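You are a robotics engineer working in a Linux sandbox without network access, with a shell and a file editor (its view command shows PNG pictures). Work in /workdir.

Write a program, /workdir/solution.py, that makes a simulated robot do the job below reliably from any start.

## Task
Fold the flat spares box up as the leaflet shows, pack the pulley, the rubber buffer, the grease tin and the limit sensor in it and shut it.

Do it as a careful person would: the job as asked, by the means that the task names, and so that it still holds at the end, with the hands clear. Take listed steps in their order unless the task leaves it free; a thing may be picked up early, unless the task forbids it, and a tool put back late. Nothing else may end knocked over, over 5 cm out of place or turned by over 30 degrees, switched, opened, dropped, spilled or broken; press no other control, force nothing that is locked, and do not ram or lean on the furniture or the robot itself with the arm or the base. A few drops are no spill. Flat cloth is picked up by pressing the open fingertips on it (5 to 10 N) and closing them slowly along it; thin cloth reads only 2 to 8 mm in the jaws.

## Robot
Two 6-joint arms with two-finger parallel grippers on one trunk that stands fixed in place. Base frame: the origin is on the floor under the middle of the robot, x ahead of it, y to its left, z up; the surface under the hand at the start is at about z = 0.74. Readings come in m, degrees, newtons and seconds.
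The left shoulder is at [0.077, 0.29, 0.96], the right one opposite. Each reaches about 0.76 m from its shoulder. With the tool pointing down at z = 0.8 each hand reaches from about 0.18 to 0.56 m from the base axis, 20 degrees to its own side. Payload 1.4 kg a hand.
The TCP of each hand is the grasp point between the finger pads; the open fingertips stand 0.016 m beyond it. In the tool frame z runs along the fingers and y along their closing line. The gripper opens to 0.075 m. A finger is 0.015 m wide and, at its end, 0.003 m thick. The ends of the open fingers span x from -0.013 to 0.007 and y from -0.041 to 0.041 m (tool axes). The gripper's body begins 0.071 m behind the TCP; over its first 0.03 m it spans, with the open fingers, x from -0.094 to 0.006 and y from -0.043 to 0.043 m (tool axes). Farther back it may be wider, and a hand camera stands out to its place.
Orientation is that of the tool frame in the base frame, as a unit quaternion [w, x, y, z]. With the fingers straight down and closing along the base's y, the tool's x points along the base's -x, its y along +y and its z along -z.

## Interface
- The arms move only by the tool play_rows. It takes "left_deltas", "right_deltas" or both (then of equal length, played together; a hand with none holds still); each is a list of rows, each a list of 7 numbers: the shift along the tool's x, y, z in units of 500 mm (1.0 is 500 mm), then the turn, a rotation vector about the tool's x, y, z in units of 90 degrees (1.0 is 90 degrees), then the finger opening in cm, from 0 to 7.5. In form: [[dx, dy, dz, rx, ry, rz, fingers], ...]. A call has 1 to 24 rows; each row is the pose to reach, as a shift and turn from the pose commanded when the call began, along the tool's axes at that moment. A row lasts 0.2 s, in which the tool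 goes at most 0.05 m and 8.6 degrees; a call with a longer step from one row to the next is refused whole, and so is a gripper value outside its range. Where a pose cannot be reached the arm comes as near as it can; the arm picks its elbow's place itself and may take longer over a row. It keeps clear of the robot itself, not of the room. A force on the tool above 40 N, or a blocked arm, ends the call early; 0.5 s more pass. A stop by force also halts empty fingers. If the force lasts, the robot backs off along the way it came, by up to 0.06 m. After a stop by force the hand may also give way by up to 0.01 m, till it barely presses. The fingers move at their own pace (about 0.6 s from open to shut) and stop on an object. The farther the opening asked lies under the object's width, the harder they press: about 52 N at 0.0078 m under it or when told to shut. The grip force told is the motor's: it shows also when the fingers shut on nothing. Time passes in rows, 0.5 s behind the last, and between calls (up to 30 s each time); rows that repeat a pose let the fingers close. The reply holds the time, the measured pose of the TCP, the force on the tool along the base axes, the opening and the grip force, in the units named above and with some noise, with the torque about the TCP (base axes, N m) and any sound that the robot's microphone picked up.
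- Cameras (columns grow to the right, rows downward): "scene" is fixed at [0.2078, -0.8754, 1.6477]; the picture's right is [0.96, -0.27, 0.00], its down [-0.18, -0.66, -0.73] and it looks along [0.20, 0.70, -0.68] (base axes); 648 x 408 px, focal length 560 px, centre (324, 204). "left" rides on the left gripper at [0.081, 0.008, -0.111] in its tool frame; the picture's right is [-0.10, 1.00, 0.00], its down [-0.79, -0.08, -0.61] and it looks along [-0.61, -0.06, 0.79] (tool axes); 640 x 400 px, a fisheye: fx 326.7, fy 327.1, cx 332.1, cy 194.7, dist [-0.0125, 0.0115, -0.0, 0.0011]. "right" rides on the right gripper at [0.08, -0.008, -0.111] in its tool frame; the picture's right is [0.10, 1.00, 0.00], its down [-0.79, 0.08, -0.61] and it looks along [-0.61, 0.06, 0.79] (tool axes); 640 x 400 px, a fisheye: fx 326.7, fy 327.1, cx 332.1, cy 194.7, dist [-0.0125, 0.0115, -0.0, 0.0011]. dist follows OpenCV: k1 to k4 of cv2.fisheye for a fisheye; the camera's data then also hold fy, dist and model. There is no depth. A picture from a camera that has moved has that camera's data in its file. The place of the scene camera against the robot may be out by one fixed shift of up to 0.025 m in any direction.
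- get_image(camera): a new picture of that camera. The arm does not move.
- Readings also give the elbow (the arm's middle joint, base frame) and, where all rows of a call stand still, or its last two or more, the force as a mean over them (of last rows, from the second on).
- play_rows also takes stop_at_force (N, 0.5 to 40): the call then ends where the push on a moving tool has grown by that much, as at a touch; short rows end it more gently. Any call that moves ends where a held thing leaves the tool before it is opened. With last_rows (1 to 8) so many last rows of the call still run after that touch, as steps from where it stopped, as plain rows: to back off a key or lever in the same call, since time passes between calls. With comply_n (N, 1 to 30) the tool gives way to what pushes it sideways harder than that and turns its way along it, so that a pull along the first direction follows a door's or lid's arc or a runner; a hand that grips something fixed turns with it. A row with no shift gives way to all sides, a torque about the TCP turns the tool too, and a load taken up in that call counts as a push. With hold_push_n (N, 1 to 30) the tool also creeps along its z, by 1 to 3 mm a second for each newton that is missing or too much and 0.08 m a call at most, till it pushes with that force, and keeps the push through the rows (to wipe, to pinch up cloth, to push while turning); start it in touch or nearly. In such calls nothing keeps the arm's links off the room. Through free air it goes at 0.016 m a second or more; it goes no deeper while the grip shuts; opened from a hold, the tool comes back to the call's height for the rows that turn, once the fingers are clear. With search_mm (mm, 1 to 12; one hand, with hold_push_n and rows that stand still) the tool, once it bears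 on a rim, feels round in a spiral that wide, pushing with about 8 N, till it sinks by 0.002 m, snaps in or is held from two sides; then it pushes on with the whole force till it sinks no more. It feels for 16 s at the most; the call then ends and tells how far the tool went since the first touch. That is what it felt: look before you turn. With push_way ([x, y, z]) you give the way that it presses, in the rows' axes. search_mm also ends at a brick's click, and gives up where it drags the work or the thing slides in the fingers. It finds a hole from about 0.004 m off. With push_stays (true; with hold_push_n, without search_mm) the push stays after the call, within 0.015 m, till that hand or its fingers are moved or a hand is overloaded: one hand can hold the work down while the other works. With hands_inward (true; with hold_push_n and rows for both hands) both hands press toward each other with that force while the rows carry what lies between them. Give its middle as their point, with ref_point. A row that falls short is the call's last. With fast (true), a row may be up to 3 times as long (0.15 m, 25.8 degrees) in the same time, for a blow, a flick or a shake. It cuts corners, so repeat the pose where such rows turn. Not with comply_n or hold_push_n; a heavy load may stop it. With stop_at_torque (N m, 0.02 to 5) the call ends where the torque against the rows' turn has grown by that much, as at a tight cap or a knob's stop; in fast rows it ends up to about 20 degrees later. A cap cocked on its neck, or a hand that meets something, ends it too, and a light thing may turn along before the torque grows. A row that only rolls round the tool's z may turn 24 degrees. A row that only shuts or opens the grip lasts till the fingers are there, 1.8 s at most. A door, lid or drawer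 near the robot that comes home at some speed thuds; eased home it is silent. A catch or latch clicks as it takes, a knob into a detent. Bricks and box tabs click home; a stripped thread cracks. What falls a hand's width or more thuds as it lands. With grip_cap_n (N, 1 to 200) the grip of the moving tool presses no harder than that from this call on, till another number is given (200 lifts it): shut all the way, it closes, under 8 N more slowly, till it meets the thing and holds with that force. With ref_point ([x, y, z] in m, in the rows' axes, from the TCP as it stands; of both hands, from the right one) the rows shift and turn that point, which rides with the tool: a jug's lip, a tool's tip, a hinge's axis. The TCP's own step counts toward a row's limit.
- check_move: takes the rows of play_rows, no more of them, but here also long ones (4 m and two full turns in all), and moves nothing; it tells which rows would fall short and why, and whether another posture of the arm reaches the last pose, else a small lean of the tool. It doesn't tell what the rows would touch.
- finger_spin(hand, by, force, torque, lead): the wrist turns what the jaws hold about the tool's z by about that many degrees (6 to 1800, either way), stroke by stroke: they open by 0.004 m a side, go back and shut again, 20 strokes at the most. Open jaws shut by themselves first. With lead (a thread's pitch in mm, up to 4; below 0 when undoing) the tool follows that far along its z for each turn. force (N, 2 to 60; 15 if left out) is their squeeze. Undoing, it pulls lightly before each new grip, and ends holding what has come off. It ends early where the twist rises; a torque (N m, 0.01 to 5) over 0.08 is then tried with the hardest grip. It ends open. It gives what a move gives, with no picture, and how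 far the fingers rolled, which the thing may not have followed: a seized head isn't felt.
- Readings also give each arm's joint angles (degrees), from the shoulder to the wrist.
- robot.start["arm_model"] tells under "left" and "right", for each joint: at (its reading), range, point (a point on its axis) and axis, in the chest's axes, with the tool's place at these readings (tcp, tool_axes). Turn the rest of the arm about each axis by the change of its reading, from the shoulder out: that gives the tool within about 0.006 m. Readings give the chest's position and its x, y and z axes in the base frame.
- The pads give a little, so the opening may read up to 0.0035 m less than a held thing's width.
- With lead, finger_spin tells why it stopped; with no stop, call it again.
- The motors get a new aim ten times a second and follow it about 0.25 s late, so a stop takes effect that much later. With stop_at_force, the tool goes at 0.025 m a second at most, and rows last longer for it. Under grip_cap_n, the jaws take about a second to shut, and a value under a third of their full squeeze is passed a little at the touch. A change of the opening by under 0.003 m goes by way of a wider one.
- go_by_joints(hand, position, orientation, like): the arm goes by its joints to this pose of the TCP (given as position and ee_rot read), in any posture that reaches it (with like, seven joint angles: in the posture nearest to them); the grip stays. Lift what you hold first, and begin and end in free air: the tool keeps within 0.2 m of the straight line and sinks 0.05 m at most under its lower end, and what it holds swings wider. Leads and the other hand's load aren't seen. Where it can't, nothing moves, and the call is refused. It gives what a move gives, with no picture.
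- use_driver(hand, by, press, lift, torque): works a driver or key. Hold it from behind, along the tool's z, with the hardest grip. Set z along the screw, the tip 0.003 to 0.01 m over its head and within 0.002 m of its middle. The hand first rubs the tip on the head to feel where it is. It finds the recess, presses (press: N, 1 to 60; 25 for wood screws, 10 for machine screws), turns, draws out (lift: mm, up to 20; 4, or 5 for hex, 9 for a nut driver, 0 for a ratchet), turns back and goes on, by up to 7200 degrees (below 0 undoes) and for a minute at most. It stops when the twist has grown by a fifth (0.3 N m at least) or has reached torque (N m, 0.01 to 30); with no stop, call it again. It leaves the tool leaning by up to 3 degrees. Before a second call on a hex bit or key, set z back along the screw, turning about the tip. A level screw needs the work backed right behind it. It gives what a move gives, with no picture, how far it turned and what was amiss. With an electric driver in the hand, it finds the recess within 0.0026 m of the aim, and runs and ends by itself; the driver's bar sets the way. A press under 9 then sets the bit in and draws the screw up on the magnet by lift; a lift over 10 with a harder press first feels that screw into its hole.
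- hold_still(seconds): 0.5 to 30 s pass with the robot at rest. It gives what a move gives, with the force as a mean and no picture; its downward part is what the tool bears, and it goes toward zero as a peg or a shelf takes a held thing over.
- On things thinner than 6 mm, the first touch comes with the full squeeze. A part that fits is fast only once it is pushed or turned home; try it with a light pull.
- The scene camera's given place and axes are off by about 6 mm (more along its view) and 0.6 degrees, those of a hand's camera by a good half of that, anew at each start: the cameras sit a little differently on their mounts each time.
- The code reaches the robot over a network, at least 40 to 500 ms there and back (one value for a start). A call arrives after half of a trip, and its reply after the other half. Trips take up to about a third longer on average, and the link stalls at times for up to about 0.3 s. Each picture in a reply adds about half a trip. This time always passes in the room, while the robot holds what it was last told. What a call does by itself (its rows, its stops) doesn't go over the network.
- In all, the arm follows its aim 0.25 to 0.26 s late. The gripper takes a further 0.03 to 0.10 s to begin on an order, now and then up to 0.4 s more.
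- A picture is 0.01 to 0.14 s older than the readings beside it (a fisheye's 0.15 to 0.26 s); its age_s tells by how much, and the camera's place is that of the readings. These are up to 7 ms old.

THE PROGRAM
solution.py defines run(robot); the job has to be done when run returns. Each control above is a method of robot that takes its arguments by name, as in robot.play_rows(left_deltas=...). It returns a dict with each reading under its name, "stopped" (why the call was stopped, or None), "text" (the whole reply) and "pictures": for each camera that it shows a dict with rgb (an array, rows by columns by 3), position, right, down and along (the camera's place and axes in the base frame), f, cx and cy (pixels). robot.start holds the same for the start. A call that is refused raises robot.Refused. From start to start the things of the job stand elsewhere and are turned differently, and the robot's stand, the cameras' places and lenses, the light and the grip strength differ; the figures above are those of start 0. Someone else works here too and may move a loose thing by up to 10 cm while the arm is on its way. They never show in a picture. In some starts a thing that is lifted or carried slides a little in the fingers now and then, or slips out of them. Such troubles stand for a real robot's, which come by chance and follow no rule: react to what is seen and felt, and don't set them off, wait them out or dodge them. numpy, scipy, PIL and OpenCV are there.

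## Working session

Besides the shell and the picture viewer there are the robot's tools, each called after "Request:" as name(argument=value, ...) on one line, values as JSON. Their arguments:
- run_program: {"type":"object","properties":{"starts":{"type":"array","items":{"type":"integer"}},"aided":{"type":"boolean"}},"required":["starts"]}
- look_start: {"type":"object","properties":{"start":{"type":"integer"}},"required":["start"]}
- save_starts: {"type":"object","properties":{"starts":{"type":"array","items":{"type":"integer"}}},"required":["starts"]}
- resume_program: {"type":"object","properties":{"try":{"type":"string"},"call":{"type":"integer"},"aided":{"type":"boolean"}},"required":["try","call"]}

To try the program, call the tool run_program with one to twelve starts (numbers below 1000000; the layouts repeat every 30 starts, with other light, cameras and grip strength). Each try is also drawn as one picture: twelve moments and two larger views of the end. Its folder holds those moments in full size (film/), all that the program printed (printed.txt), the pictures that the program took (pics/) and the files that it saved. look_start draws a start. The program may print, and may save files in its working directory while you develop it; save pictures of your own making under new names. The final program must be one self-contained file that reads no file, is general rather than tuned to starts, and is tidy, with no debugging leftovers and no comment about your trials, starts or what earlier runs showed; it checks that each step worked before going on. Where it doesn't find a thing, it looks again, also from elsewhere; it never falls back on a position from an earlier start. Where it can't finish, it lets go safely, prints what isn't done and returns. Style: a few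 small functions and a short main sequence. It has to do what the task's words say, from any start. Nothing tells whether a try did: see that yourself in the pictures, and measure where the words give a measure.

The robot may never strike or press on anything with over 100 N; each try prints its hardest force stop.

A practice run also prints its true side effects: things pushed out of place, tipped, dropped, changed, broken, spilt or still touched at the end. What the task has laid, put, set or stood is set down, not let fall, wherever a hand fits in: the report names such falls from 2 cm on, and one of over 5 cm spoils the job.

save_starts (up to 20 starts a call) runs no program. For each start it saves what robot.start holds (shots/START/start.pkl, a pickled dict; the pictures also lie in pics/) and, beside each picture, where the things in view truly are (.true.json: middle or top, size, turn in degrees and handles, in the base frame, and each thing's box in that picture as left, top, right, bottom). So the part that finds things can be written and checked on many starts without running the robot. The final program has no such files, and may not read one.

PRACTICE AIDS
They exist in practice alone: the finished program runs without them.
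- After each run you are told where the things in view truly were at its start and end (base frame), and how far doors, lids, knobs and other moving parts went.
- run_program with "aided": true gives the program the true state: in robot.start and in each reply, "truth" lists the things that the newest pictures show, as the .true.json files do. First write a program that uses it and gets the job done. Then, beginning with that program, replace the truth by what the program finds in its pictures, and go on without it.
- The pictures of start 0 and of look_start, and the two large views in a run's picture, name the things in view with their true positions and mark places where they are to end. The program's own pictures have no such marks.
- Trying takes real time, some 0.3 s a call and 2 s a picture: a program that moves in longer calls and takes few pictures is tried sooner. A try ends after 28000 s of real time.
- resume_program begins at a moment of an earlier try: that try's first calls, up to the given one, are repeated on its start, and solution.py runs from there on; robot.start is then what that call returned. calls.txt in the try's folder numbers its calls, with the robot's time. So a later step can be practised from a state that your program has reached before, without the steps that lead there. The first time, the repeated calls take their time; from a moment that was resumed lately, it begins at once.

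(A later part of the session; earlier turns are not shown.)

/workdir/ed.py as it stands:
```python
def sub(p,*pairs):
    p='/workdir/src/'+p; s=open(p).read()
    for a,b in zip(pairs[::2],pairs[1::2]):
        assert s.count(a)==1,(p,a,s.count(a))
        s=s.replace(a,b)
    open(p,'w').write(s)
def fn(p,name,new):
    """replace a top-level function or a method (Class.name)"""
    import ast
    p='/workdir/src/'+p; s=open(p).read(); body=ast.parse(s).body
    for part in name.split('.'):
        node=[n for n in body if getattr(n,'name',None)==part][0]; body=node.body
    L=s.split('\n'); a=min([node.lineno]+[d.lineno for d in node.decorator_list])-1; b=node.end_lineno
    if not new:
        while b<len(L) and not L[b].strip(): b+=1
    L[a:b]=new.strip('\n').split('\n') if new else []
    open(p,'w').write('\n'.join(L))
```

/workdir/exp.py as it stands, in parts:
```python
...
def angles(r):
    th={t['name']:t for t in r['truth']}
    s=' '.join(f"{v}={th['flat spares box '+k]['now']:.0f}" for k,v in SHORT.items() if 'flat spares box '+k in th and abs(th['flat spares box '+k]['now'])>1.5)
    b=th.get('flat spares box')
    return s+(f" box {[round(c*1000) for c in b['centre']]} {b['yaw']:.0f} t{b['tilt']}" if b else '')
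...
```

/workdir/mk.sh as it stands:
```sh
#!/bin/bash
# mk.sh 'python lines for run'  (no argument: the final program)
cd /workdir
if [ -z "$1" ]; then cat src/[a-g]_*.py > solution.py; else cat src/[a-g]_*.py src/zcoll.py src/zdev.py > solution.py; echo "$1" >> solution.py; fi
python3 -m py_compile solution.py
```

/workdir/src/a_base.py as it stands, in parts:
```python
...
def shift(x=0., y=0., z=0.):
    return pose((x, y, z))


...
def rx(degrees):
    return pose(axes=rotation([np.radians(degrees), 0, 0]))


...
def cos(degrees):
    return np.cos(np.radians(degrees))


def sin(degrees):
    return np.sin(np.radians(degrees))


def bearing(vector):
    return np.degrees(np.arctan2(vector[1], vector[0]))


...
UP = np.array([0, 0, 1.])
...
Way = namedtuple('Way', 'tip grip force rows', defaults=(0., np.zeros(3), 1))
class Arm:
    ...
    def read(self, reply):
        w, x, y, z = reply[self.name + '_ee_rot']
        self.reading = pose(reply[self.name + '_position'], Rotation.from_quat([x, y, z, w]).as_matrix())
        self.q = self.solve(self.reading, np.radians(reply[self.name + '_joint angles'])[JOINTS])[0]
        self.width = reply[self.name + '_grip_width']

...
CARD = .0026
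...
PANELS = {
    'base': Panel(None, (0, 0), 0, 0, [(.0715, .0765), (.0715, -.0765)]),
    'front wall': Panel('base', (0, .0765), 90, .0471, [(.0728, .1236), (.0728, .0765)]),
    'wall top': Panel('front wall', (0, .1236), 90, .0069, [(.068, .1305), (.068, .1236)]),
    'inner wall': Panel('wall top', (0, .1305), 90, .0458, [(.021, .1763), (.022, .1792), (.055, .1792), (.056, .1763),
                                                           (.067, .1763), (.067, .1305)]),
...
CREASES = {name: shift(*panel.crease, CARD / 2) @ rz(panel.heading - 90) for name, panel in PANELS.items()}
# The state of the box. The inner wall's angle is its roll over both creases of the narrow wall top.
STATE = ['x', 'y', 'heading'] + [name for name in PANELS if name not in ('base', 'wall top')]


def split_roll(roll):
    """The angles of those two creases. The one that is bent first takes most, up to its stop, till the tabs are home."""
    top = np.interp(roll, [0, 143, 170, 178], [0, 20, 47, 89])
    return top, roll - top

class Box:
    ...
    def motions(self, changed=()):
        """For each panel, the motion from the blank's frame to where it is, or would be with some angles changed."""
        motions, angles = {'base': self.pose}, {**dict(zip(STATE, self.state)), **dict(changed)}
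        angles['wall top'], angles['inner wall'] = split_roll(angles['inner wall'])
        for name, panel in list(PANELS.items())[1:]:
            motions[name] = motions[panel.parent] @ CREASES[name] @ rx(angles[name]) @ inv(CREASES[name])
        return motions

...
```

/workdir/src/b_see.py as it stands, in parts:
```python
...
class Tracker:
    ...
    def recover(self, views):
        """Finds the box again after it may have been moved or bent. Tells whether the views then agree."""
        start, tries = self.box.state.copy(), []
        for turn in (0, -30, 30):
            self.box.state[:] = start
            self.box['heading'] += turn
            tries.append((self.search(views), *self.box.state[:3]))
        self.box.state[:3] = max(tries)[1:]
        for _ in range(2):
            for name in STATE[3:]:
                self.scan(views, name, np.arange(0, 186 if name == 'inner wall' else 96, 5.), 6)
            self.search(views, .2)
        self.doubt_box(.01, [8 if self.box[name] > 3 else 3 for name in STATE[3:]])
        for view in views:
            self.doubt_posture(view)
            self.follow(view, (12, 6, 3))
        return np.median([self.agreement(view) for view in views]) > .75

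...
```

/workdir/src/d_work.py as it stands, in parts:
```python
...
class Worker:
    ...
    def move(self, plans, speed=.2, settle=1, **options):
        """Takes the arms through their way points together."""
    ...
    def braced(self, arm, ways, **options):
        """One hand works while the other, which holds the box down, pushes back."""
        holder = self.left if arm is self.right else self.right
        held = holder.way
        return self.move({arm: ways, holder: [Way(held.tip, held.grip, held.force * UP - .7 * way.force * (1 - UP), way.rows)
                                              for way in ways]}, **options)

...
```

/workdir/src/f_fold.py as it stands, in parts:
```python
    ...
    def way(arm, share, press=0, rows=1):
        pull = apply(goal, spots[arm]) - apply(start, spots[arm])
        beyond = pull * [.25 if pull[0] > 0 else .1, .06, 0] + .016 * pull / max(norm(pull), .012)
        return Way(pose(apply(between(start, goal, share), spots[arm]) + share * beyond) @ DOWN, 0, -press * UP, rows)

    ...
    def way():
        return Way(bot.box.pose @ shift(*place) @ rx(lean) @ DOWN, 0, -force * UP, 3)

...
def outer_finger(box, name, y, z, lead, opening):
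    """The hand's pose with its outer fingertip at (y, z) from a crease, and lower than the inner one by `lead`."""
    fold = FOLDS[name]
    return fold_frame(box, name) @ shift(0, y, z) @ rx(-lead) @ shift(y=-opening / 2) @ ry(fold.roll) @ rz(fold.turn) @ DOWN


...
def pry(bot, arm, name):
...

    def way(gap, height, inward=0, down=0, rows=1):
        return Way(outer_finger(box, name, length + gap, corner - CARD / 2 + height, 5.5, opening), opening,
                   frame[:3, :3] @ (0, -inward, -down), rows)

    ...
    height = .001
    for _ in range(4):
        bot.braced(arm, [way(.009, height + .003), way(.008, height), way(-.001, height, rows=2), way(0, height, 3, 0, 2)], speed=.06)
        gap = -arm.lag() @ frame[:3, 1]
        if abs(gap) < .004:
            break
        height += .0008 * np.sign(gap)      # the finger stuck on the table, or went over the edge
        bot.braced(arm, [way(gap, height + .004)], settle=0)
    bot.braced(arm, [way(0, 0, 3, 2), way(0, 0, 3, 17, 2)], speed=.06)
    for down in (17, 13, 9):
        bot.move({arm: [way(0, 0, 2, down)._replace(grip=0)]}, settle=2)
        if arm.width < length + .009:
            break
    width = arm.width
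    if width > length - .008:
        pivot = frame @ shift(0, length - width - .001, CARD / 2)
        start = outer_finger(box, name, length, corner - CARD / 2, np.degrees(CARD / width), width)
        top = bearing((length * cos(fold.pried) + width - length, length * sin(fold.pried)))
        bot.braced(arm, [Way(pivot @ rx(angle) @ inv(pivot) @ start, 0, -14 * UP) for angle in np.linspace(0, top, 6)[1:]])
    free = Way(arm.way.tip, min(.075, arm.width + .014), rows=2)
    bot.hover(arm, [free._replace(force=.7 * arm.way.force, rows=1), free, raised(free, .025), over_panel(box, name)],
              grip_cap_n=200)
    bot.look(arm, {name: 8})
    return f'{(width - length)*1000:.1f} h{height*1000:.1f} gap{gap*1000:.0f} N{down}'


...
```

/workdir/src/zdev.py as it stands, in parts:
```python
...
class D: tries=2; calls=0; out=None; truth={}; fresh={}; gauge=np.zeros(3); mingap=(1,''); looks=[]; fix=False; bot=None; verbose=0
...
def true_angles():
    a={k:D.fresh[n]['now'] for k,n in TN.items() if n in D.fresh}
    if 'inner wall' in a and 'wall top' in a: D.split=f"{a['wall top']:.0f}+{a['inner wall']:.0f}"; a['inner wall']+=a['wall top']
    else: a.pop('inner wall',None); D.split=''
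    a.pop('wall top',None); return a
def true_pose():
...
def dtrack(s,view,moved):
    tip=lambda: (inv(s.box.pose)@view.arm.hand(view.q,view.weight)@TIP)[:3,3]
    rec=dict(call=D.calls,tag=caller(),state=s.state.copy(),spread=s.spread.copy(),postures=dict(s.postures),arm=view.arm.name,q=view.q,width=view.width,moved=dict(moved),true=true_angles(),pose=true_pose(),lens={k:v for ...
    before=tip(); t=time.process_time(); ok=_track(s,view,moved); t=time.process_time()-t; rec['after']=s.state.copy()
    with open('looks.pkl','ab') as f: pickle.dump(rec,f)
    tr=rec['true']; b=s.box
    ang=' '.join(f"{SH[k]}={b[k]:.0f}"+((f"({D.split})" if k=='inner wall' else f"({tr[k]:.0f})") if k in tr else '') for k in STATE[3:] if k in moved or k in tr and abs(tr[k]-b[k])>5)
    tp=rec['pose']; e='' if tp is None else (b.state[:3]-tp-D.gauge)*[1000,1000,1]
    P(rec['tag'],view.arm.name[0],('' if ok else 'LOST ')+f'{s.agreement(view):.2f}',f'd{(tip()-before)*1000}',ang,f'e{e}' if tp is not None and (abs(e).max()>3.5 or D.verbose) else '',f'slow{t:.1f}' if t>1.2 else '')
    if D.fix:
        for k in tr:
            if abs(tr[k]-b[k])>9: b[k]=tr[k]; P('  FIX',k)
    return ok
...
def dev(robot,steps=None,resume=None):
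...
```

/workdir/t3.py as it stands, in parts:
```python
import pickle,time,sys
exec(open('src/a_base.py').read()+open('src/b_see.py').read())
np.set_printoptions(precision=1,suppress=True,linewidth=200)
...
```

Request:
resume_program(try="062_start17", call=112, aided=true)

```text
start 17: the program ran to its end; ended at 266 s after 51 calls; force stops 0; side effects: none; picture: runs/064_start17/film.png
truly, at the start (base frame, m): flat spares box middle [0.336, 0.01, 0.741], turned 165.0 degrees; pulley middle [0.525, 0.163, 0.749], turned 140.0 degrees; flat spares box inside top [0.336, 0.008, 0.743], turned 165.0 degrees; rubber buffer middle [0.537, 0.037, 0.749], turned 161.0 degrees; grease tin middle [0.576, -0.073, 0.749], turned -169.0 degrees; limit sensor middle [0.563, -0.137, 0.748], turned 100.0 degrees; flat spares box left lid wing middle [0.365, -0.204, 0.741], turned to 0.0 degrees (shut 90.0, open 0.0); flat spares box right front ear middle [0.272, 0.134, 0.741], turned to -0.0 degrees (shut 90.0, open 0.0); flat spares box front wall middle [0.363, 0.107, 0.741], turned to -0.0 degrees (shut 90.0, open 0.0); flat spares box wall top middle [0.37, 0.133, 0.741], turned to -0.0 degrees (shut 90.0, open 0.0); flat spares box lid middle [0.284, -0.178, 0.741], turned to 0.0 degrees (shut 90.0, open 0.0); flat spares box inner wall middle [0.377, 0.158, 0.741], turned to 0.0 degrees (shut 90.0, open 0.0); flat spares box left back ear middle [0.401, -0.111, 0.741], turned to 0.0 degrees (shut 90.0, open 0.0); flat spares box right side middle [0.245, 0.035, 0.741], turned to -0.0 degrees (shut 90.0, open 0.0); flat spares box back wall middle [0.31, -0.087, 0.741], turned to -0.0 degrees (shut 90.0, open 0.0); flat spares box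 lid flap middle [0.26, -0.265, 0.741], turned to 0.0 degrees (shut 90.0, open 0.0)
truly, at the end (base frame, m): flat spares box middle [0.367, 0.029, 0.742], turned 175.0 degrees; pulley middle [0.525, 0.163, 0.749], turned 140.0 degrees; flat spares box inside top [0.367, 0.028, 0.743], turned 175.0 degrees; rubber buffer middle [0.537, 0.037, 0.749], turned 161.0 degrees; grease tin middle [0.576, -0.073, 0.749], turned -169.0 degrees; limit sensor middle [0.563, -0.137, 0.748], turned 100.0 degrees; flat spares box lid flap middle [0.341, -0.255, 0.742], turned to 0.5 degrees (shut 90.0, open 0.0); white guide roller middle [0.375, 0.29, 0.746], turned -90.0 degrees; flat spares box lid middle [0.349, -0.165, 0.741], turned to 0.0 degrees (shut 90.0, open 0.0); orange bridge bar middle [0.3, 0.33, 0.744], turned 0.0 degrees; flat spares box wall top middle [0.377, 0.136, 0.782], turned to 25.5 degrees (shut 90.0, open 0.0); flat spares box inner wall middle [0.375, 0.116, 0.795], turned to 75.9 degrees (shut 90.0, open 0.0); flat spares box right lid wing middle [0.265, -0.16, 0.742], turned to 0.3 degrees (shut 90.0, open 0.0); flat spares box right front ear middle [0.326, 0.112, 0.77], turned to 78.2 degrees (shut 90.0, open 0.0); flat spares box front wall middle [0.376, 0.12, 0.76], turned to 51.2 degrees (shut 90.0, open 0.0); flat spares box left lid wing middle [0.434, -0.176, 0.742], turned to 0.3 degrees (shut 90.0, open 0.0)
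truly, parts that move: flat spares box left lid wing turns from 90 (shut) to 0 (open) degrees: 0 at the start, 0 to 0.3 on the way, 0.3 at the end; flat spares box right front ear turns from 90 (shut) to 0 (open) degrees: -0 at the start, -0 to 114.2 on the way, 78.2 at the end; flat spares box front wall turns from 90 (shut) to 0 (open) degrees: -0 at the start, -0 to 90.7 on the way, 51.2 at the end; flat spares box wall top turns from 90 (shut) to 0 (open) degrees: -0 at the start, -0 to 54.8 on the way, 25.5 at the end; flat spares box lid turns from 90 (shut) to 0 (open) degrees: 0 at the start, -0.1 to 0 on the way, 0 at the end; flat spares box inner wall turns from 90 (shut) to 0 (open) degrees: 0 at the start, 0 to 128.3 on the way, 75.9 at the end; flat spares box left back ear turns from 90 (shut) to 0 (open) degrees: 0 at the start, 0 to 76.4 on the way, 75.9 at the end; flat spares box right side turns from 90 (shut) to 0 (open) degrees: -0 at the start, -0 to 92 on the way, 78.4 at the end
```

```bash
cd /workdir && cut -c1-170 runs/064*/out.txt
```

```text
115 TR up [-1 84 60] w54.6 g0 F [-6 3 2] front=70 top=10 inner=73 [-3 -1 -0]
117 TR over [-1 60 50] w45.1 g2 F [-0 -1 8] front=90 top=10 inner=74 [-3 -1 -0]
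126 TR near [2 67 45] w45.1 g0 F [-2 -1 5] front=84 top=12 inner=88 FS=82 NS=92 FFE=88 NFE=90 [0 0 1]
128 TR shift [1 72 49] w21.0 g2 F [5 -1 -1] front=88 top=9 inner=98 [0 0 -0]
130 TR rub [-0 68 44] w20.2 g10 F [-1 1 7] front=90 top=10 inner=111 [0 -1 -0]
131   ! roll_inner_wall stopped in row 1 (left hand): the held thing left the tool; the commanded pose is now the measured one
133   ! roll_inner_wall stopped in row 2 (left hand): the held thing left the tool; the commanded pose is now the measured one
135 TR rub [-2 69 38] w20.2 g5 F [-0 1 7] front=90 top=11 inner=122 [0 0 -0]
136   ! roll_inner_wall stopped in row 3 (left hand): the held thing left the tool; the commanded pose is now the measured one
137   ! roll_inner_wall stopped in row 2 (left hand): the held thing left the tool; the commanded pose is now the measured one
139 TR rub [-0 72 30] w22.4 g1 F [-2 0 5] front=90 top=24 inner=126 [1 2 1]
141 TR rub [-1 71 15] w21.0 g8 F [1 -1 1] front=90 top=32 inner=128 [1 2 1]
143 TR rub [0 66 4] w26.0 g8 F [-3 3 1] front=90 top=25 inner=128 [2 1 -0]
145 TR pinch [1 74 4] w10.1 g28 F [5 -2 -0] front=91 top=55 inner=123 [2 1 -0]
147 TR off [2 74 78] w49.8 g0 F [1 0 -4] front=51 top=25 inner=76 FS=80 NS=78 FFE=79 NFE=78 [7 -11 -2]
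149   ! resync right
151   ! resync left
153 TR seat6 [-5 71 59] w0.0 g40 F [-2 -0 26] front=50 top=24 inner=83 [6 -11 -2]
155 TR seat14 [-8 72 54] w0.0 g40 F [1 -3 30] front=50 top=24 inner=85 [6 -11 -2]
157 TR seat22 [-7 66 46] w0.0 g39 F [0 -2 26] front=54 top=27 inner=96 [6 -11 -2]
159 TR end [-3 68 99] w0.0 g40 F [-1 1 -3] front=51 top=26 inner=76 FS=80 NS=78 FFE=79 NFE=78 [6 -11 -2]
159 == SAVE roll_inner_wall [363 30 -5] cpu 1
159 DONE
```

```bash
cd /workdir && python3 - <<'E'
from ed import *
sub('a_base.py',"90, .0069, [(.068","90, .0527, [(.068",
'''# The state of the box. The inner wall's angle is its roll over both creases of the narrow wall top.
STATE = ['x', 'y', 'heading'] + [name for name in PANELS if name not in ('base', 'wall top')]


def split_roll(roll):
    """The angles of those two creases. The one that is bent first takes most, up to its stop, till the tabs are home."""
    top = np.interp(roll, [0, 143, 170, 178], [0, 20, 47, 89])
    return top, roll - top''','''# The state of the box. The wall top's angle is the roll over both of its creases.
STATE = ['x', 'y', 'heading'] + [name for name in PANELS if name not in ('base', 'inner wall')]


def split_roll(roll):
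    """The angles of those two creases: the one that is bent first gives more readily, till it lies on the ears."""
    top = min(.75 * roll, 92)
    return top, roll - top''',"split_roll(angles['inner wall'])","split_roll(angles['wall top'])")
sub('b_see.py',"186 if name == 'inner wall'","186 if name == 'wall top'")
s=open('src/f_fold.py').read()
s=s.replace("'inner wall'","'wall top'")
open('src/f_fold.py','w').write(s)
sub('zdev.py','''a['inner wall']+=a['wall top']
    else: a.pop('inner wall',None); D.split=''
    a.pop('wall top',None); return a''','''a['wall top']+=a['inner wall']
    else: a.pop('wall top',None); D.split=''
    a.pop('inner wall',None); return a''',"if k=='inner wall' else","if k=='wall top' else")
sub('f_fold.py','''    def way(gap, height, inward=0, down=0, rows=1):
        return Way(outer_finger(box, name, length + gap, corner - CARD / 2 + height, 5.5, opening), opening,''','''    def way(gap, height, inward=0, down=0, rows=1, lead=5.5):
        return Way(outer_finger(box, name, length + gap, corner - CARD / 2 + height, lead, opening), opening,''',
'''    bot.braced(arm, [way(0, 0, 3, 2), way(0, 0, 3, 17, 2)], speed=.06)
    for down in (17, 13, 9):
        bot.move({arm: [way(0, 0, 2, down)._replace(grip=0)]}, settle=2)
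        if arm.width < length + .009:
            break
    width = arm.width
    if width > length - .008:
        pivot = frame @ shift(0, length - width - .001, CARD / 2)
        start = outer_finger(box, name, length, corner - CARD / 2, np.degrees(CARD / width), width)
        top = bearing((length * cos(fold.pried) + width - length, length * sin(fold.pried)))
        bot.braced(arm, [Way(pivot @ rx(angle) @ inv(pivot) @ start, 0, -14 * UP) for angle in np.linspace(0, top, 6)[1:]])
''','''    bot.braced(arm, [way(0, 0, 4, 2), way(0, 0, 4, 6, 2, 2.2), way(0, 0, 3, 16, 2, 2)], speed=.06)
    grip = length + .008
    bot.move({arm: [arm.way._replace(grip=grip, rows=1)]}, settle=2)
    width = arm.width
    pivot = frame @ shift(0, length - width - .001, CARD / 2)
    start = outer_finger(box, name, length, corner - CARD / 2, np.degrees(CARD / width), width)
    top = bearing((length * cos(fold.pried) + width - length, length * sin(fold.pried)))
    bot.braced(arm, [Way(pivot @ rx(angle) @ inv(pivot) @ start, grip - .004, -15 * UP) for angle in np.linspace(0, top, 6)[1:]])
    down=arm.width*1000
''',"N{down}'","end{down-length*1000:.1f}'")
E
cat > /tmp/x.py <<'E'
def run(robot): D.fix=True; D.tries=1; dev(robot,steps=[survey,fold_sides])
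E
./mk.sh "$(cat /tmp/x.py)"
```

```text
(no output)
```

Request:
run_program(starts=[26,17,10], aided=true)

```text
start 26: the program ran to its end; ended at 189 s after 96 calls; force stops 0; side effects: none; picture: runs/065_start26/film.png
truly, at the start (base frame, m): flat spares box middle [0.351, 0.028, 0.741], turned 170.0 degrees; pulley middle [0.55, 0.185, 0.749], turned 179.0 degrees; flat spares box inside top [0.351, 0.027, 0.743], turned 170.0 degrees; rubber buffer middle [0.567, -0.119, 0.749], turned -114.0 degrees; grease tin middle [0.558, 0.03, 0.749], turned -34.0 degrees; limit sensor middle [0.595, 0.126, 0.748], turned 98.0 degrees; flat spares box back wall middle [0.333, -0.07, 0.741], turned to -0.0 degrees (shut 90.0, open 0.0); flat spares box lid middle [0.316, -0.164, 0.741], turned to 0.0 degrees (shut 90.0, open 0.0); flat spares box right lid wing middle [0.232, -0.152, 0.741], turned to 0.0 degrees (shut 90.0, open 0.0); flat spares box right back ear middle [0.24, -0.053, 0.741], turned to 0.0 degrees (shut 90.0, open 0.0); flat spares box left lid wing middle [0.399, -0.182, 0.741], turned to 0.0 degrees (shut 90.0, open 0.0); flat spares box left back ear middle [0.427, -0.086, 0.741], turned to 0.0 degrees (shut 90.0, open 0.0); flat spares box inner wall middle [0.378, 0.18, 0.741], turned to 0.0 degrees (shut 90.0, open 0.0); flat spares box wall top middle [0.373, 0.154, 0.741], turned to -0.0 degrees (shut 90.0, open 0.0); flat spares box right front ear middle [0.276, 0.146, 0.741], turned to -0.0 degrees (shut 90.0, open 0.0); flat spares box lid flap middle [0.3, -0.253, 0.741], turned to 0.0 degrees (shut 90.0, open 0.0)
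truly, at the end (base frame, m): flat spares box middle [0.354, 0.036, 0.741], turned 179.0 degrees; pulley middle [0.55, 0.185, 0.749], turned 179.0 degrees; flat spares box inside top [0.354, 0.035, 0.743], turned 179.0 degrees; rubber buffer middle [0.567, -0.119, 0.749], turned -114.0 degrees; grease tin middle [0.558, 0.03, 0.749], turned -34.0 degrees; limit sensor middle [0.595, 0.126, 0.748], turned 98.0 degrees; flat spares box lid flap middle [0.348, -0.249, 0.742], turned to 0.2 degrees (shut 90.0, open 0.0); flat spares box inner wall middle [0.358, 0.189, 0.75], turned to 3.6 degrees (shut 90.0, open 0.0); flat spares box right front ear middle [0.278, 0.14, 0.764], turned to -7.9 degrees (shut 90.0, open 0.0); flat spares box lid middle [0.35, -0.159, 0.742], turned to -0.5 degrees (shut 90.0, open 0.0); flat spares box wall top middle [0.357, 0.163, 0.743], turned to 13.8 degrees (shut 90.0, open 0.0); flat spares box right lid wing middle [0.265, -0.16, 0.742], turned to 0.3 degrees (shut 90.0, open 0.0); flat spares box front wall middle [0.357, 0.137, 0.742], turned to 0.2 degrees (shut 90.0, open 0.0); flat spares box left lid wing middle [0.435, -0.164, 0.742], turned to 0.3 degrees (shut 90.0, open 0.0); flat spares box left front ear middle [0.434, 0.137, 0.764], turned to -1.3 degrees (shut 90.0, open 0.0); white guide roller middle [0.375, 0.39, 0.746], turned -90.0 degrees
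truly, parts that move: flat spares box back wall turns from 90 (shut) to 0 (open) degrees: -0 at the start, -0.1 to 0.4 on the way, 0.4 at the end; flat spares box lid turns from 90 (shut) to 0 (open) degrees: 0 at the start, -0.5 to 0.1 on the way, -0.5 at the end; flat spares box right lid wing turns from 90 (shut) to 0 (open) degrees: 0 at the start, 0 to 0.4 on the way, 0.3 at the end; flat spares box right back ear turns from 90 (shut) to 0 (open) degrees: 0 at the start, -19.8 to 0.2 on the way, -7.8 at the end; flat spares box left lid wing turns from 90 (shut) to 0 (open) degrees: 0 at the start, 0 to 0.4 on the way, 0.3 at the end; flat spares box left back ear turns from 90 (shut) to 0 (open) degrees: 0 at the start, -8.5 to 0.1 on the way, -1 at the end; flat spares box inner wall turns from 90 (shut) to 0 (open) degrees: 0 at the start, -0.2 to 18.3 on the way, 3.6 at the end; flat spares box wall top turns from 90 (shut) to 0 (open) degrees: -0 at the start, -0 to 38.3 on the way, 13.8 at the end

start 17: the program ran to its end; ended at 232 s after 115 calls; force stops 0; side effects: none; picture: runs/065_start17/film.png
truly, at the start (base frame, m): flat spares box middle [0.336, 0.01, 0.741], turned 165.0 degrees; pulley middle [0.525, 0.163, 0.749], turned 140.0 degrees; flat spares box inside top [0.336, 0.008, 0.743], turned 165.0 degrees; rubber buffer middle [0.537, 0.037, 0.749], turned 161.0 degrees; grease tin middle [0.576, -0.073, 0.749], turned -169.0 degrees; limit sensor middle [0.563, -0.137, 0.748], turned 100.0 degrees; flat spares box left lid wing middle [0.365, -0.204, 0.741], turned to 0.0 degrees (shut 90.0, open 0.0); flat spares box right front ear middle [0.272, 0.134, 0.741], turned to -0.0 degrees (shut 90.0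, open 0.0); flat spares box front wall middle [0.363, 0.107, 0.741], turned to -0.0 degrees (shut 90.0, open 0.0); flat spares box wall top middle [0.37, 0.133, 0.741], turned to -0.0 degrees (shut 90.0, open 0.0); flat spares box lid middle [0.284, -0.178, 0.741], turned to 0.0 degrees (shut 90.0, open 0.0); flat spares box inner wall middle [0.377, 0.158, 0.741], turned to 0.0 degrees (shut 90.0, open 0.0); flat spares box left back ear middle [0.401, -0.111, 0.741], turned to 0.0 degrees (shut 90.0, open 0.0); flat spares box right side middle [0.245, 0.035, 0.741], turned to -0.0 degrees (shut 90.0, open 0.0); flat spares box back wall middle [0.31, -0.087, 0.741], turned to -0.0 degrees (shut 90.0, open 0.0); flat spares box lid flap middle [0.26, -0.265, 0.741], turned to 0.0 degrees (shut 90.0, open 0.0)
truly, at the end (base frame, m): flat spares box middle [0.354, 0.038, 0.741], turned 178.0 degrees; pulley middle [0.525, 0.163, 0.749], turned 140.0 degrees; flat spares box inside top [0.354, 0.036, 0.743], turned 178.0 degrees; rubber buffer middle [0.537, 0.037, 0.749], turned 161.0 degrees; grease tin middle [0.576, -0.073, 0.749], turned -169.0 degrees; limit sensor middle [0.563, -0.137, 0.748], turned 100.0 degrees; flat spares box lid flap middle [0.344, -0.248, 0.742], turned to 0.4 degrees (shut 90.0, open 0.0); flat spares box inner wall middle [0.36, 0.19, 0.749], turned to 1.0 degrees (shut 90.0, open 0.0); white guide roller middle [0.375, 0.29, 0.746], turned -90.0 degrees; flat spares box right front ear middle [0.281, 0.143, 0.764], turned to -2.6 degrees (shut 90.0, open 0.0); orange bridge bar middle [0.3, 0.33, 0.744], turned 0.0 degrees; flat spares box lid middle [0.347, -0.158, 0.742], turned to -0.5 degrees (shut 90.0, open 0.0); flat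 spares box wall top middle [0.359, 0.165, 0.743], turned to 12.7 degrees (shut 90.0, open 0.0); flat spares box right lid wing middle [0.262, -0.157, 0.742], turned to 0.3 degrees (shut 90.0, open 0.0); flat spares box front wall middle [0.358, 0.138, 0.742], turned to 0.3 degrees (shut 90.0, open 0.0); flat spares box left lid wing middle [0.432, -0.164, 0.742], turned to 0.2 degrees (shut 90.0, open 0.0)
truly, parts that move: flat spares box left lid wing turns from 90 (shut) to 0 (open) degrees: 0 at the start, 0 to 0.3 on the way, 0.2 at the end; flat spares box right front ear turns from 90 (shut) to 0 (open) degrees: -0 at the start, -15.5 to 0.1 on the way, -2.6 at the end; flat spares box front wall turns from 90 (shut) to 0 (open) degrees: -0 at the start, -0.1 to 0.3 on the way, 0.3 at the end; flat spares box wall top turns from 90 (shut) to 0 (open) degrees: -0 at the start, -0 to 37.1 on the way, 12.7 at the end; flat spares box lid turns from 90 (shut) to 0 (open) degrees: 0 at the start, -0.5 to 0.1 on the way, -0.5 at the end; flat spares box inner wall turns from 90 (shut) to 0 (open) degrees: 0 at the start, -1.8 to 15.1 on the way, 1 at the end; flat spares box left back ear turns from 90 (shut) to 0 (open) degrees: 0 at the start, -10.9 to 0.1 on the way, -1.2 at the end; flat spares box right side turns from 90 (shut) to 0 (open) degrees: -0 at the start, -0 to 142.1 on the way, 79.3 at the end

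start 10: the program ran to its end; ended at 248 s after 111 calls; force stops 0; side effects: none; picture: runs/065_start10/film.png
truly, at the start (base frame, m): flat spares box middle [0.342, 0.135, 0.741], turned -168.0 degrees; pulley middle [0.595, 0.299, 0.749], turned -13.0 degrees; flat spares box inside top [0.342, 0.133, 0.743], turned -168.0 degrees; rubber buffer middle [0.538, 0.063, 0.749], turned 164.0 degrees; grease tin middle [0.586, -0.035, 0.749], turned -167.0 degrees; limit sensor middle [0.593, -0.138, 0.748], turned -88.0 degrees; orange t-shirt middle [0.46, -0.608, 0.766], its own corners (two of the hem, then the upper outer ends) [[0.405, -0.631, 0.746], [0.43, -0.584, 0.742], [0.469, -0.642, 0.741], [0.458, -0.462, 0.747]], the middle of its top edge [0.499, -0.57, 0.742], 20% lying open; flat spares box front wall middle [0.32, 0.233, 0.741], turned to -0.0 degrees (shut 90.0, open 0.0); flat spares box wall top middle [0.314, 0.259, 0.741], turned to -0.0 degrees (shut 90.0, open 0.0); flat spares box inner wall middle [0.309, 0.285, 0.741], turned to 0.0 degrees (shut 90.0, open 0.0); flat spares box left front ear middle [0.413, 0.255, 0.741], turned to -0.0 degrees (shut 90.0, open 0.0); flat spares box right front ear middle [0.227, 0.214, 0.741], turned to -0.0 degrees (shut 90.0, open 0.0); flat spares box left side middle [0.435, 0.155, 0.741], turned to -0.0 degrees (shut 90.0, open 0.0); flat spares box right side middle [0.249, 0.114, 0.741], turned to -0.0 degrees (shut 90.0, open 0.0); white guide roller middle [0.375, 0.39, 0.746], turned -90.0 degrees; flat spares box back wall middle [0.363, 0.037, 0.741], turned to -0.0 degrees (shut 90.0, open 0.0)
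truly, at the end (base frame, m): flat spares box middle [0.349, 0.037, 0.741], turned -179.0 degrees; pulley middle [0.595, 0.299, 0.749], turned -13.0 degrees; flat spares box inside top [0.349, 0.036, 0.743], turned -179.0 degrees; rubber buffer middle [0.538, 0.063, 0.749], turned 164.0 degrees; grease tin middle [0.586, -0.035, 0.749], turned -167.0 degrees; flat spares box lid flap middle [0.353, -0.248, 0.742], turned to 0.3 degrees (shut 90.0, open 0.0); flat spares box inner wall middle [0.346, 0.19, 0.75], turned to -1.1 degrees (shut 90.0, open 0.0); flat spares box wall top middle [0.347, 0.164, 0.743], turned to 16.3 degrees (shut 90.0, open 0.0); flat spares box lid middle [0.352, -0.158, 0.742], turned to -0.0 degrees (shut 90.0, open 0.0); flat spares box right lid wing middle [0.267, -0.162, 0.742], turned to 0.4 degrees (shut 90.0, open 0.0); flat spares box front wall middle [0.347, 0.138, 0.742], turned to 0.1 degrees (shut 90.0, open 0.0); flat spares box right front ear middle [0.252, 0.138, 0.742], turned to 0.0 degrees (shut 90.0, open 0.0); flat spares box left lid wing middle [0.437, -0.16, 0.742], turned to 0.3 degrees (shut 90.0, open 0.0); white guide roller middle [0.375, 0.39, 0.746], turned -90.0 degrees; flat spares box left front ear middle [0.442, 0.141, 0.742], turned to 0.0 degrees (shut 90.0, open 0.0); flat spares box back wall middle [0.35, -0.063, 0.742], turned to 0.0 degrees (shut 90.0, open 0.0)
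truly, parts that move: flat spares box front wall turns from 90 (shut) to 0 (open) degrees: -0 at the start, -0.7 to 0.1 on the way, 0.1 at the end; flat spares box wall top turns from 90 (shut) to 0 (open) degrees: -0 at the start, -0 to 42.7 on the way, 16.3 at the end; flat spares box inner wall turns from 90 (shut) to 0 (open) degrees: 0 at the start, -2.4 to 13.6 on the way, -1.1 at the end; flat spares box left front ear turns from 90 (shut) to 0 (open) degrees: -0 at the start, -0 to 0.1 on the way, 0 at the end; flat spares box right front ear turns from 90 (shut) to 0 (open) degrees: -0 at the start, -0 to 0.1 on the way, 0 at the end; flat spares box left side turns from 90 (shut) to 0 (open) degrees: -0 at the start, -0 to 0.5 on the way, 0.5 at the end; flat spares box right side turns from 90 (shut) to 0 (open) degrees: -0 at the start, -0 to 0.2 on the way, 0.2 at the end; flat spares box back wall turns from 90 (shut) to 0 (open) degrees: -0 at the start, -0.1 to 0.2 on the way, 0 at the end
```

```bash
cd /workdir && ./show.sh 65 'resync' | cut -c1-1500; grep " pry " runs/065_start26/det.txt | cut -c1-75 | head -24
```

```text
== 065_start10
12 == SAVE survey [349 136 13] cpu 5
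34 pry top=-0(1+-1) x18.5 h1.0 gap-1 end4.8; 43 pry top=-0(1+-1) x18.7 h0.2 gap-2 end5.1; 50 pry top=1(3+-2) x15.6 h1.0 gap-1 end3.8; 57 pry top=7(10+-1) x15.6 h1.0 gap-2 end4.4; 64 pry top=15(16+-1) x18.3 h1.0 gap-2 end3.8; 77 pry FS=1(0) x26.1 h1.0 gap1 end5.1; 84 pry FS=0(0) x20.2 h1.0 gap4 end3.8; 91 pry FS=0(0) x20.6 h1.0 gap3 end6.1; 100 pry FS=1(0) x24.2 h1.8 gap2 end6.1; 107 pry FS=0(0) x21.7 h1.0 gap4 end5.7; 107 MISHAP the edge of the far side could not be lifted; 107 UNFINISHED the edge of the far side could not be lifted
== 065_start17
12 == SAVE survey [340 1 -17] cpu 5
19 drag_blank 0.98 d[-14 5 -1]  ; 34 pry top=-4(1+-1) x19.3 h1.0 gap-2 end3.0; 41 pry top=-2(3+-2) x19.0 h1.0 gap-2 end4.7; 48 pry top=11(13+1) x20.7 h1.0 gap-1 end8.3; 61 pry FS=-1(0) x24.5 h1.0 gap-0 end7.7; 70 pry FS=0(1) x23.9 h1.8 gap3 end5.7; 77 pry FS=12(13) x26.2 h1.0 gap0 end17.8; 86 sweep FS=79(80); 95 pry NS=5(4) x27.0 h1.0 gap1 end11.6; 102 pry NS=16(15) x24.2 h1.0 gap-0 end18.9; 110 sweep NS=80(79); 111 == SAVE fold_sides [358 30 -3] cpu 11
111 DONE
== 065_start26
12 == SAVE survey [355 22 -11] cpu 5
19 drag_blank 0.99 d[-11 1 -0]  ; 34 pry top=5(5+2) x18.6 h1.0 gap-1 end6.2; 41 pry top=17(14+4) x18.4 h1.0 gap-1 end5.6; 56 pry FS=3(2) x23.9 h1.8 gap0 end10.5; 65 pry FS=15(14) x20.7 h1.8 gap1 end14.6; 73 sweep FS=79(78); 82 pry NS=12(11) x26.5 h1.0 gap0 end10.2; 91 sweep NS=81(81) NFE=0(-8) NBE=-0(-8); 92 == SAVE fold_sides [358 29 -2] cpu 10
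92 DONE
28 pry | L [-1 149 18] lag[1 -2 1] w75.1 F[-6 0 2] want[0 0 0] | r [-5 -165
29 pry | L [-1 136 5] lag[1 1 -0] w75.1 F[-4 3 3] want[0 3 0] | R [-5 -164 
30 pry | L [-2 137 -0] lag[4 1 -0] w74.8 F[-1 1 17] want[0 3 16] | R [-5 -1
31 pry | L [-2 138 -0] lag[4 -0 -0] w71.3 F[3 1 18] want[0 3 16] | r [-5 -1
32 pry | L [-3 126 20] lag[5 4 1] w58.9 F[1 -0 16] want[0 0 15] | R [-5 -16
33 pry | L [-37 155 51] lag[2 -1 -0] w60.0 F[6 -1 -2] want[0 0 0] | r [-5 -
34 pry l 0.98 d[-0 0 -0] top=5(5+2)  
34    pry wall top excess 18.6 h1.0 gap-1 end6.2
35 pry | L [-1 148 19] lag[1 -0 -0] w74.5 F[-6 1 2] want[0 0 0] | r [-5 -16
36 pry | L [-2 136 6] lag[3 1 -1] w74.8 F[3 1 0] want[-0 3 0] | R [-5 -164 
37 pry | L [-3 137 -0] lag[5 1 0] w74.5 F[-1 2 16] want[-0 3 16] | R [-5 -1
38 pry | L [-3 138 -1] lag[5 -0 0] w71.1 F[-0 3 18] want[-0 3 16] | r [-5 -
39 pry | L [-3 130 20] lag[5 -0 -0] w58.3 F[0 3 11] want[0 0 15] | R [-4 -1
40 pry | L [-35 154 51] lag[0 -0 0] w60.0 F[2 -1 -1] want[0 0 0] | r [-4 -1
41 pry l 0.98 d[-0 0 0] top=17(14+4)  
41    pry wall top excess 18.4 h1.0 gap-1 end5.6
48 pry | L [91 44 20] lag[-0 0 -0] w74.5 F[-9 3 1] want[0 0 0] | r [-10 -57
49 pry | L [84 44 5] lag[-5 0 1] w74.8 F[9 -2 2] want[3 0 0] | R [-10 -57 -
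50 pry | L [86 43 11] lag[-1 1 -0] w74.5 F[-9 3 2] want[0 0 0] | R [-11 -56
51 pry | L [80 42 6] lag[-0 2 1] w74.5 F[-4 3 2] want[3 0 0] | R [-9 -58 -1
52 pry | L [78 44 0] lag[0 2 0] w74.2 F[2 -0 21] want[3 0 16] | R [-9 -57 -
53 pry | L [78 44 -0] lag[-0 2 1] w71.1 F[5 0 19] want[3 0 16] | r [-9 -57 
54 pry | L [72 43 13] lag[3 3 2] w57.7 F[-4 3 18] want[0 0 15] | R [-10 -57
55 pry | L [100 77 41] lag[-4 0 -0] w60.0 F[-8 2 2] want[0 0 0] | r [-10 -5
```

```bash
cd /workdir; ls; wc -l src/*.py; cat mk.sh; cat show.sh
```

```text
__pycache__
cal.pkl
cal0.npy
coll.py
core.py
cpl.py
dev.py
ed.py
exp.py
fake.py
fit0.py
fit1.py
fit2.py
fit3.py
fit4.py
fit5.py
fit6.py
geo.py
items.py
lay.py
lib.py
mk.sh
mont.py
mounts.pkl
off.py
old
pics
runs
seq.py
sh2.sh
shots
show.sh
solution.py
src
start0
stiff.py
t1.py
t2.py
t3.py
t4.py
t5.py
tips0.py
tips1.py
util.py
v
views.pkl
views2.pkl
  309 src/a_base.py
  239 src/b_see.py
   93 src/c_parts.py
  148 src/d_work.py
   95 src/e_carry.py
  353 src/f_fold.py
  137 src/g_shut.py
   24 src/zcoll.py
  136 src/zdev.py
 1534 total
#!/bin/bash
# mk.sh 'python lines for run'  (no argument: the final program)
cd /workdir
if [ -z "$1" ]; then cat src/[a-g]_*.py > solution.py; else cat src/[a-g]_*.py src/zcoll.py src/zdev.py > solution.py; echo "$1" >> solution.py; fi
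python3 -m py_compile solution.py
#!/bin/bash
# show.sh RUN [grep -v pattern]: a short log; looks that went well and changed nothing are left out
for d in /workdir/runs/$(printf %03d $1)_start${3:-*}; do echo "== ${d##*/}"; python3 - "$d" "${2:-xxxx}" <<'P'
import sys,re
out=[]
for l in open(sys.argv[1]+'/out.txt'):
    l=l.rstrip()
    if re.search(sys.argv[2],l): continue
    m=re.match(r'(\d+) (\w+) ([lr]) (LOST )?([\d.]+) d\[(.*?)\] *(.*?) *(e\[.*?\])? *(slow.*)?$',l)
    if m:
        d=max(abs(int(x)) for x in m[6].split()); odd=m[4] or float(m[5])<.85 or d>6
        ang=[a for a in m[7].split()]
        if m[2] in('hold_down','lift_edge','drag_blank') and not odd and len(ang)<2: continue
        out.append(f"{m[1]} {m[2]}"+(f" {m[4] or ''}{m[5]} d[{m[6]}] {m[8] or ''}" if odd else '')+' '+' '.join(ang)); continue
    m=re.match(r'\d+ +pry .* excess (.*)',l)
    if m: out[-1]+=' x'+m[1]; continue
    if ' gauge ' in l: continue
    l=re.sub(r'hand out of reach, approached as far as the arm can: row \d+ \(row','reach',l)
    l=re.sub(r'the force on the tool passed its limit at (\d+) N.*',r'\1N',l); l=re.sub(r' +',' ',l).replace('the arm would meet','')
    out.append(l[:150]+('\n' if 'SAVE' in l else ''))
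print('; '.join(out).replace('\n; ','\n'))
P
tail -3 $d/printed.txt | cut -c1-200; done
```

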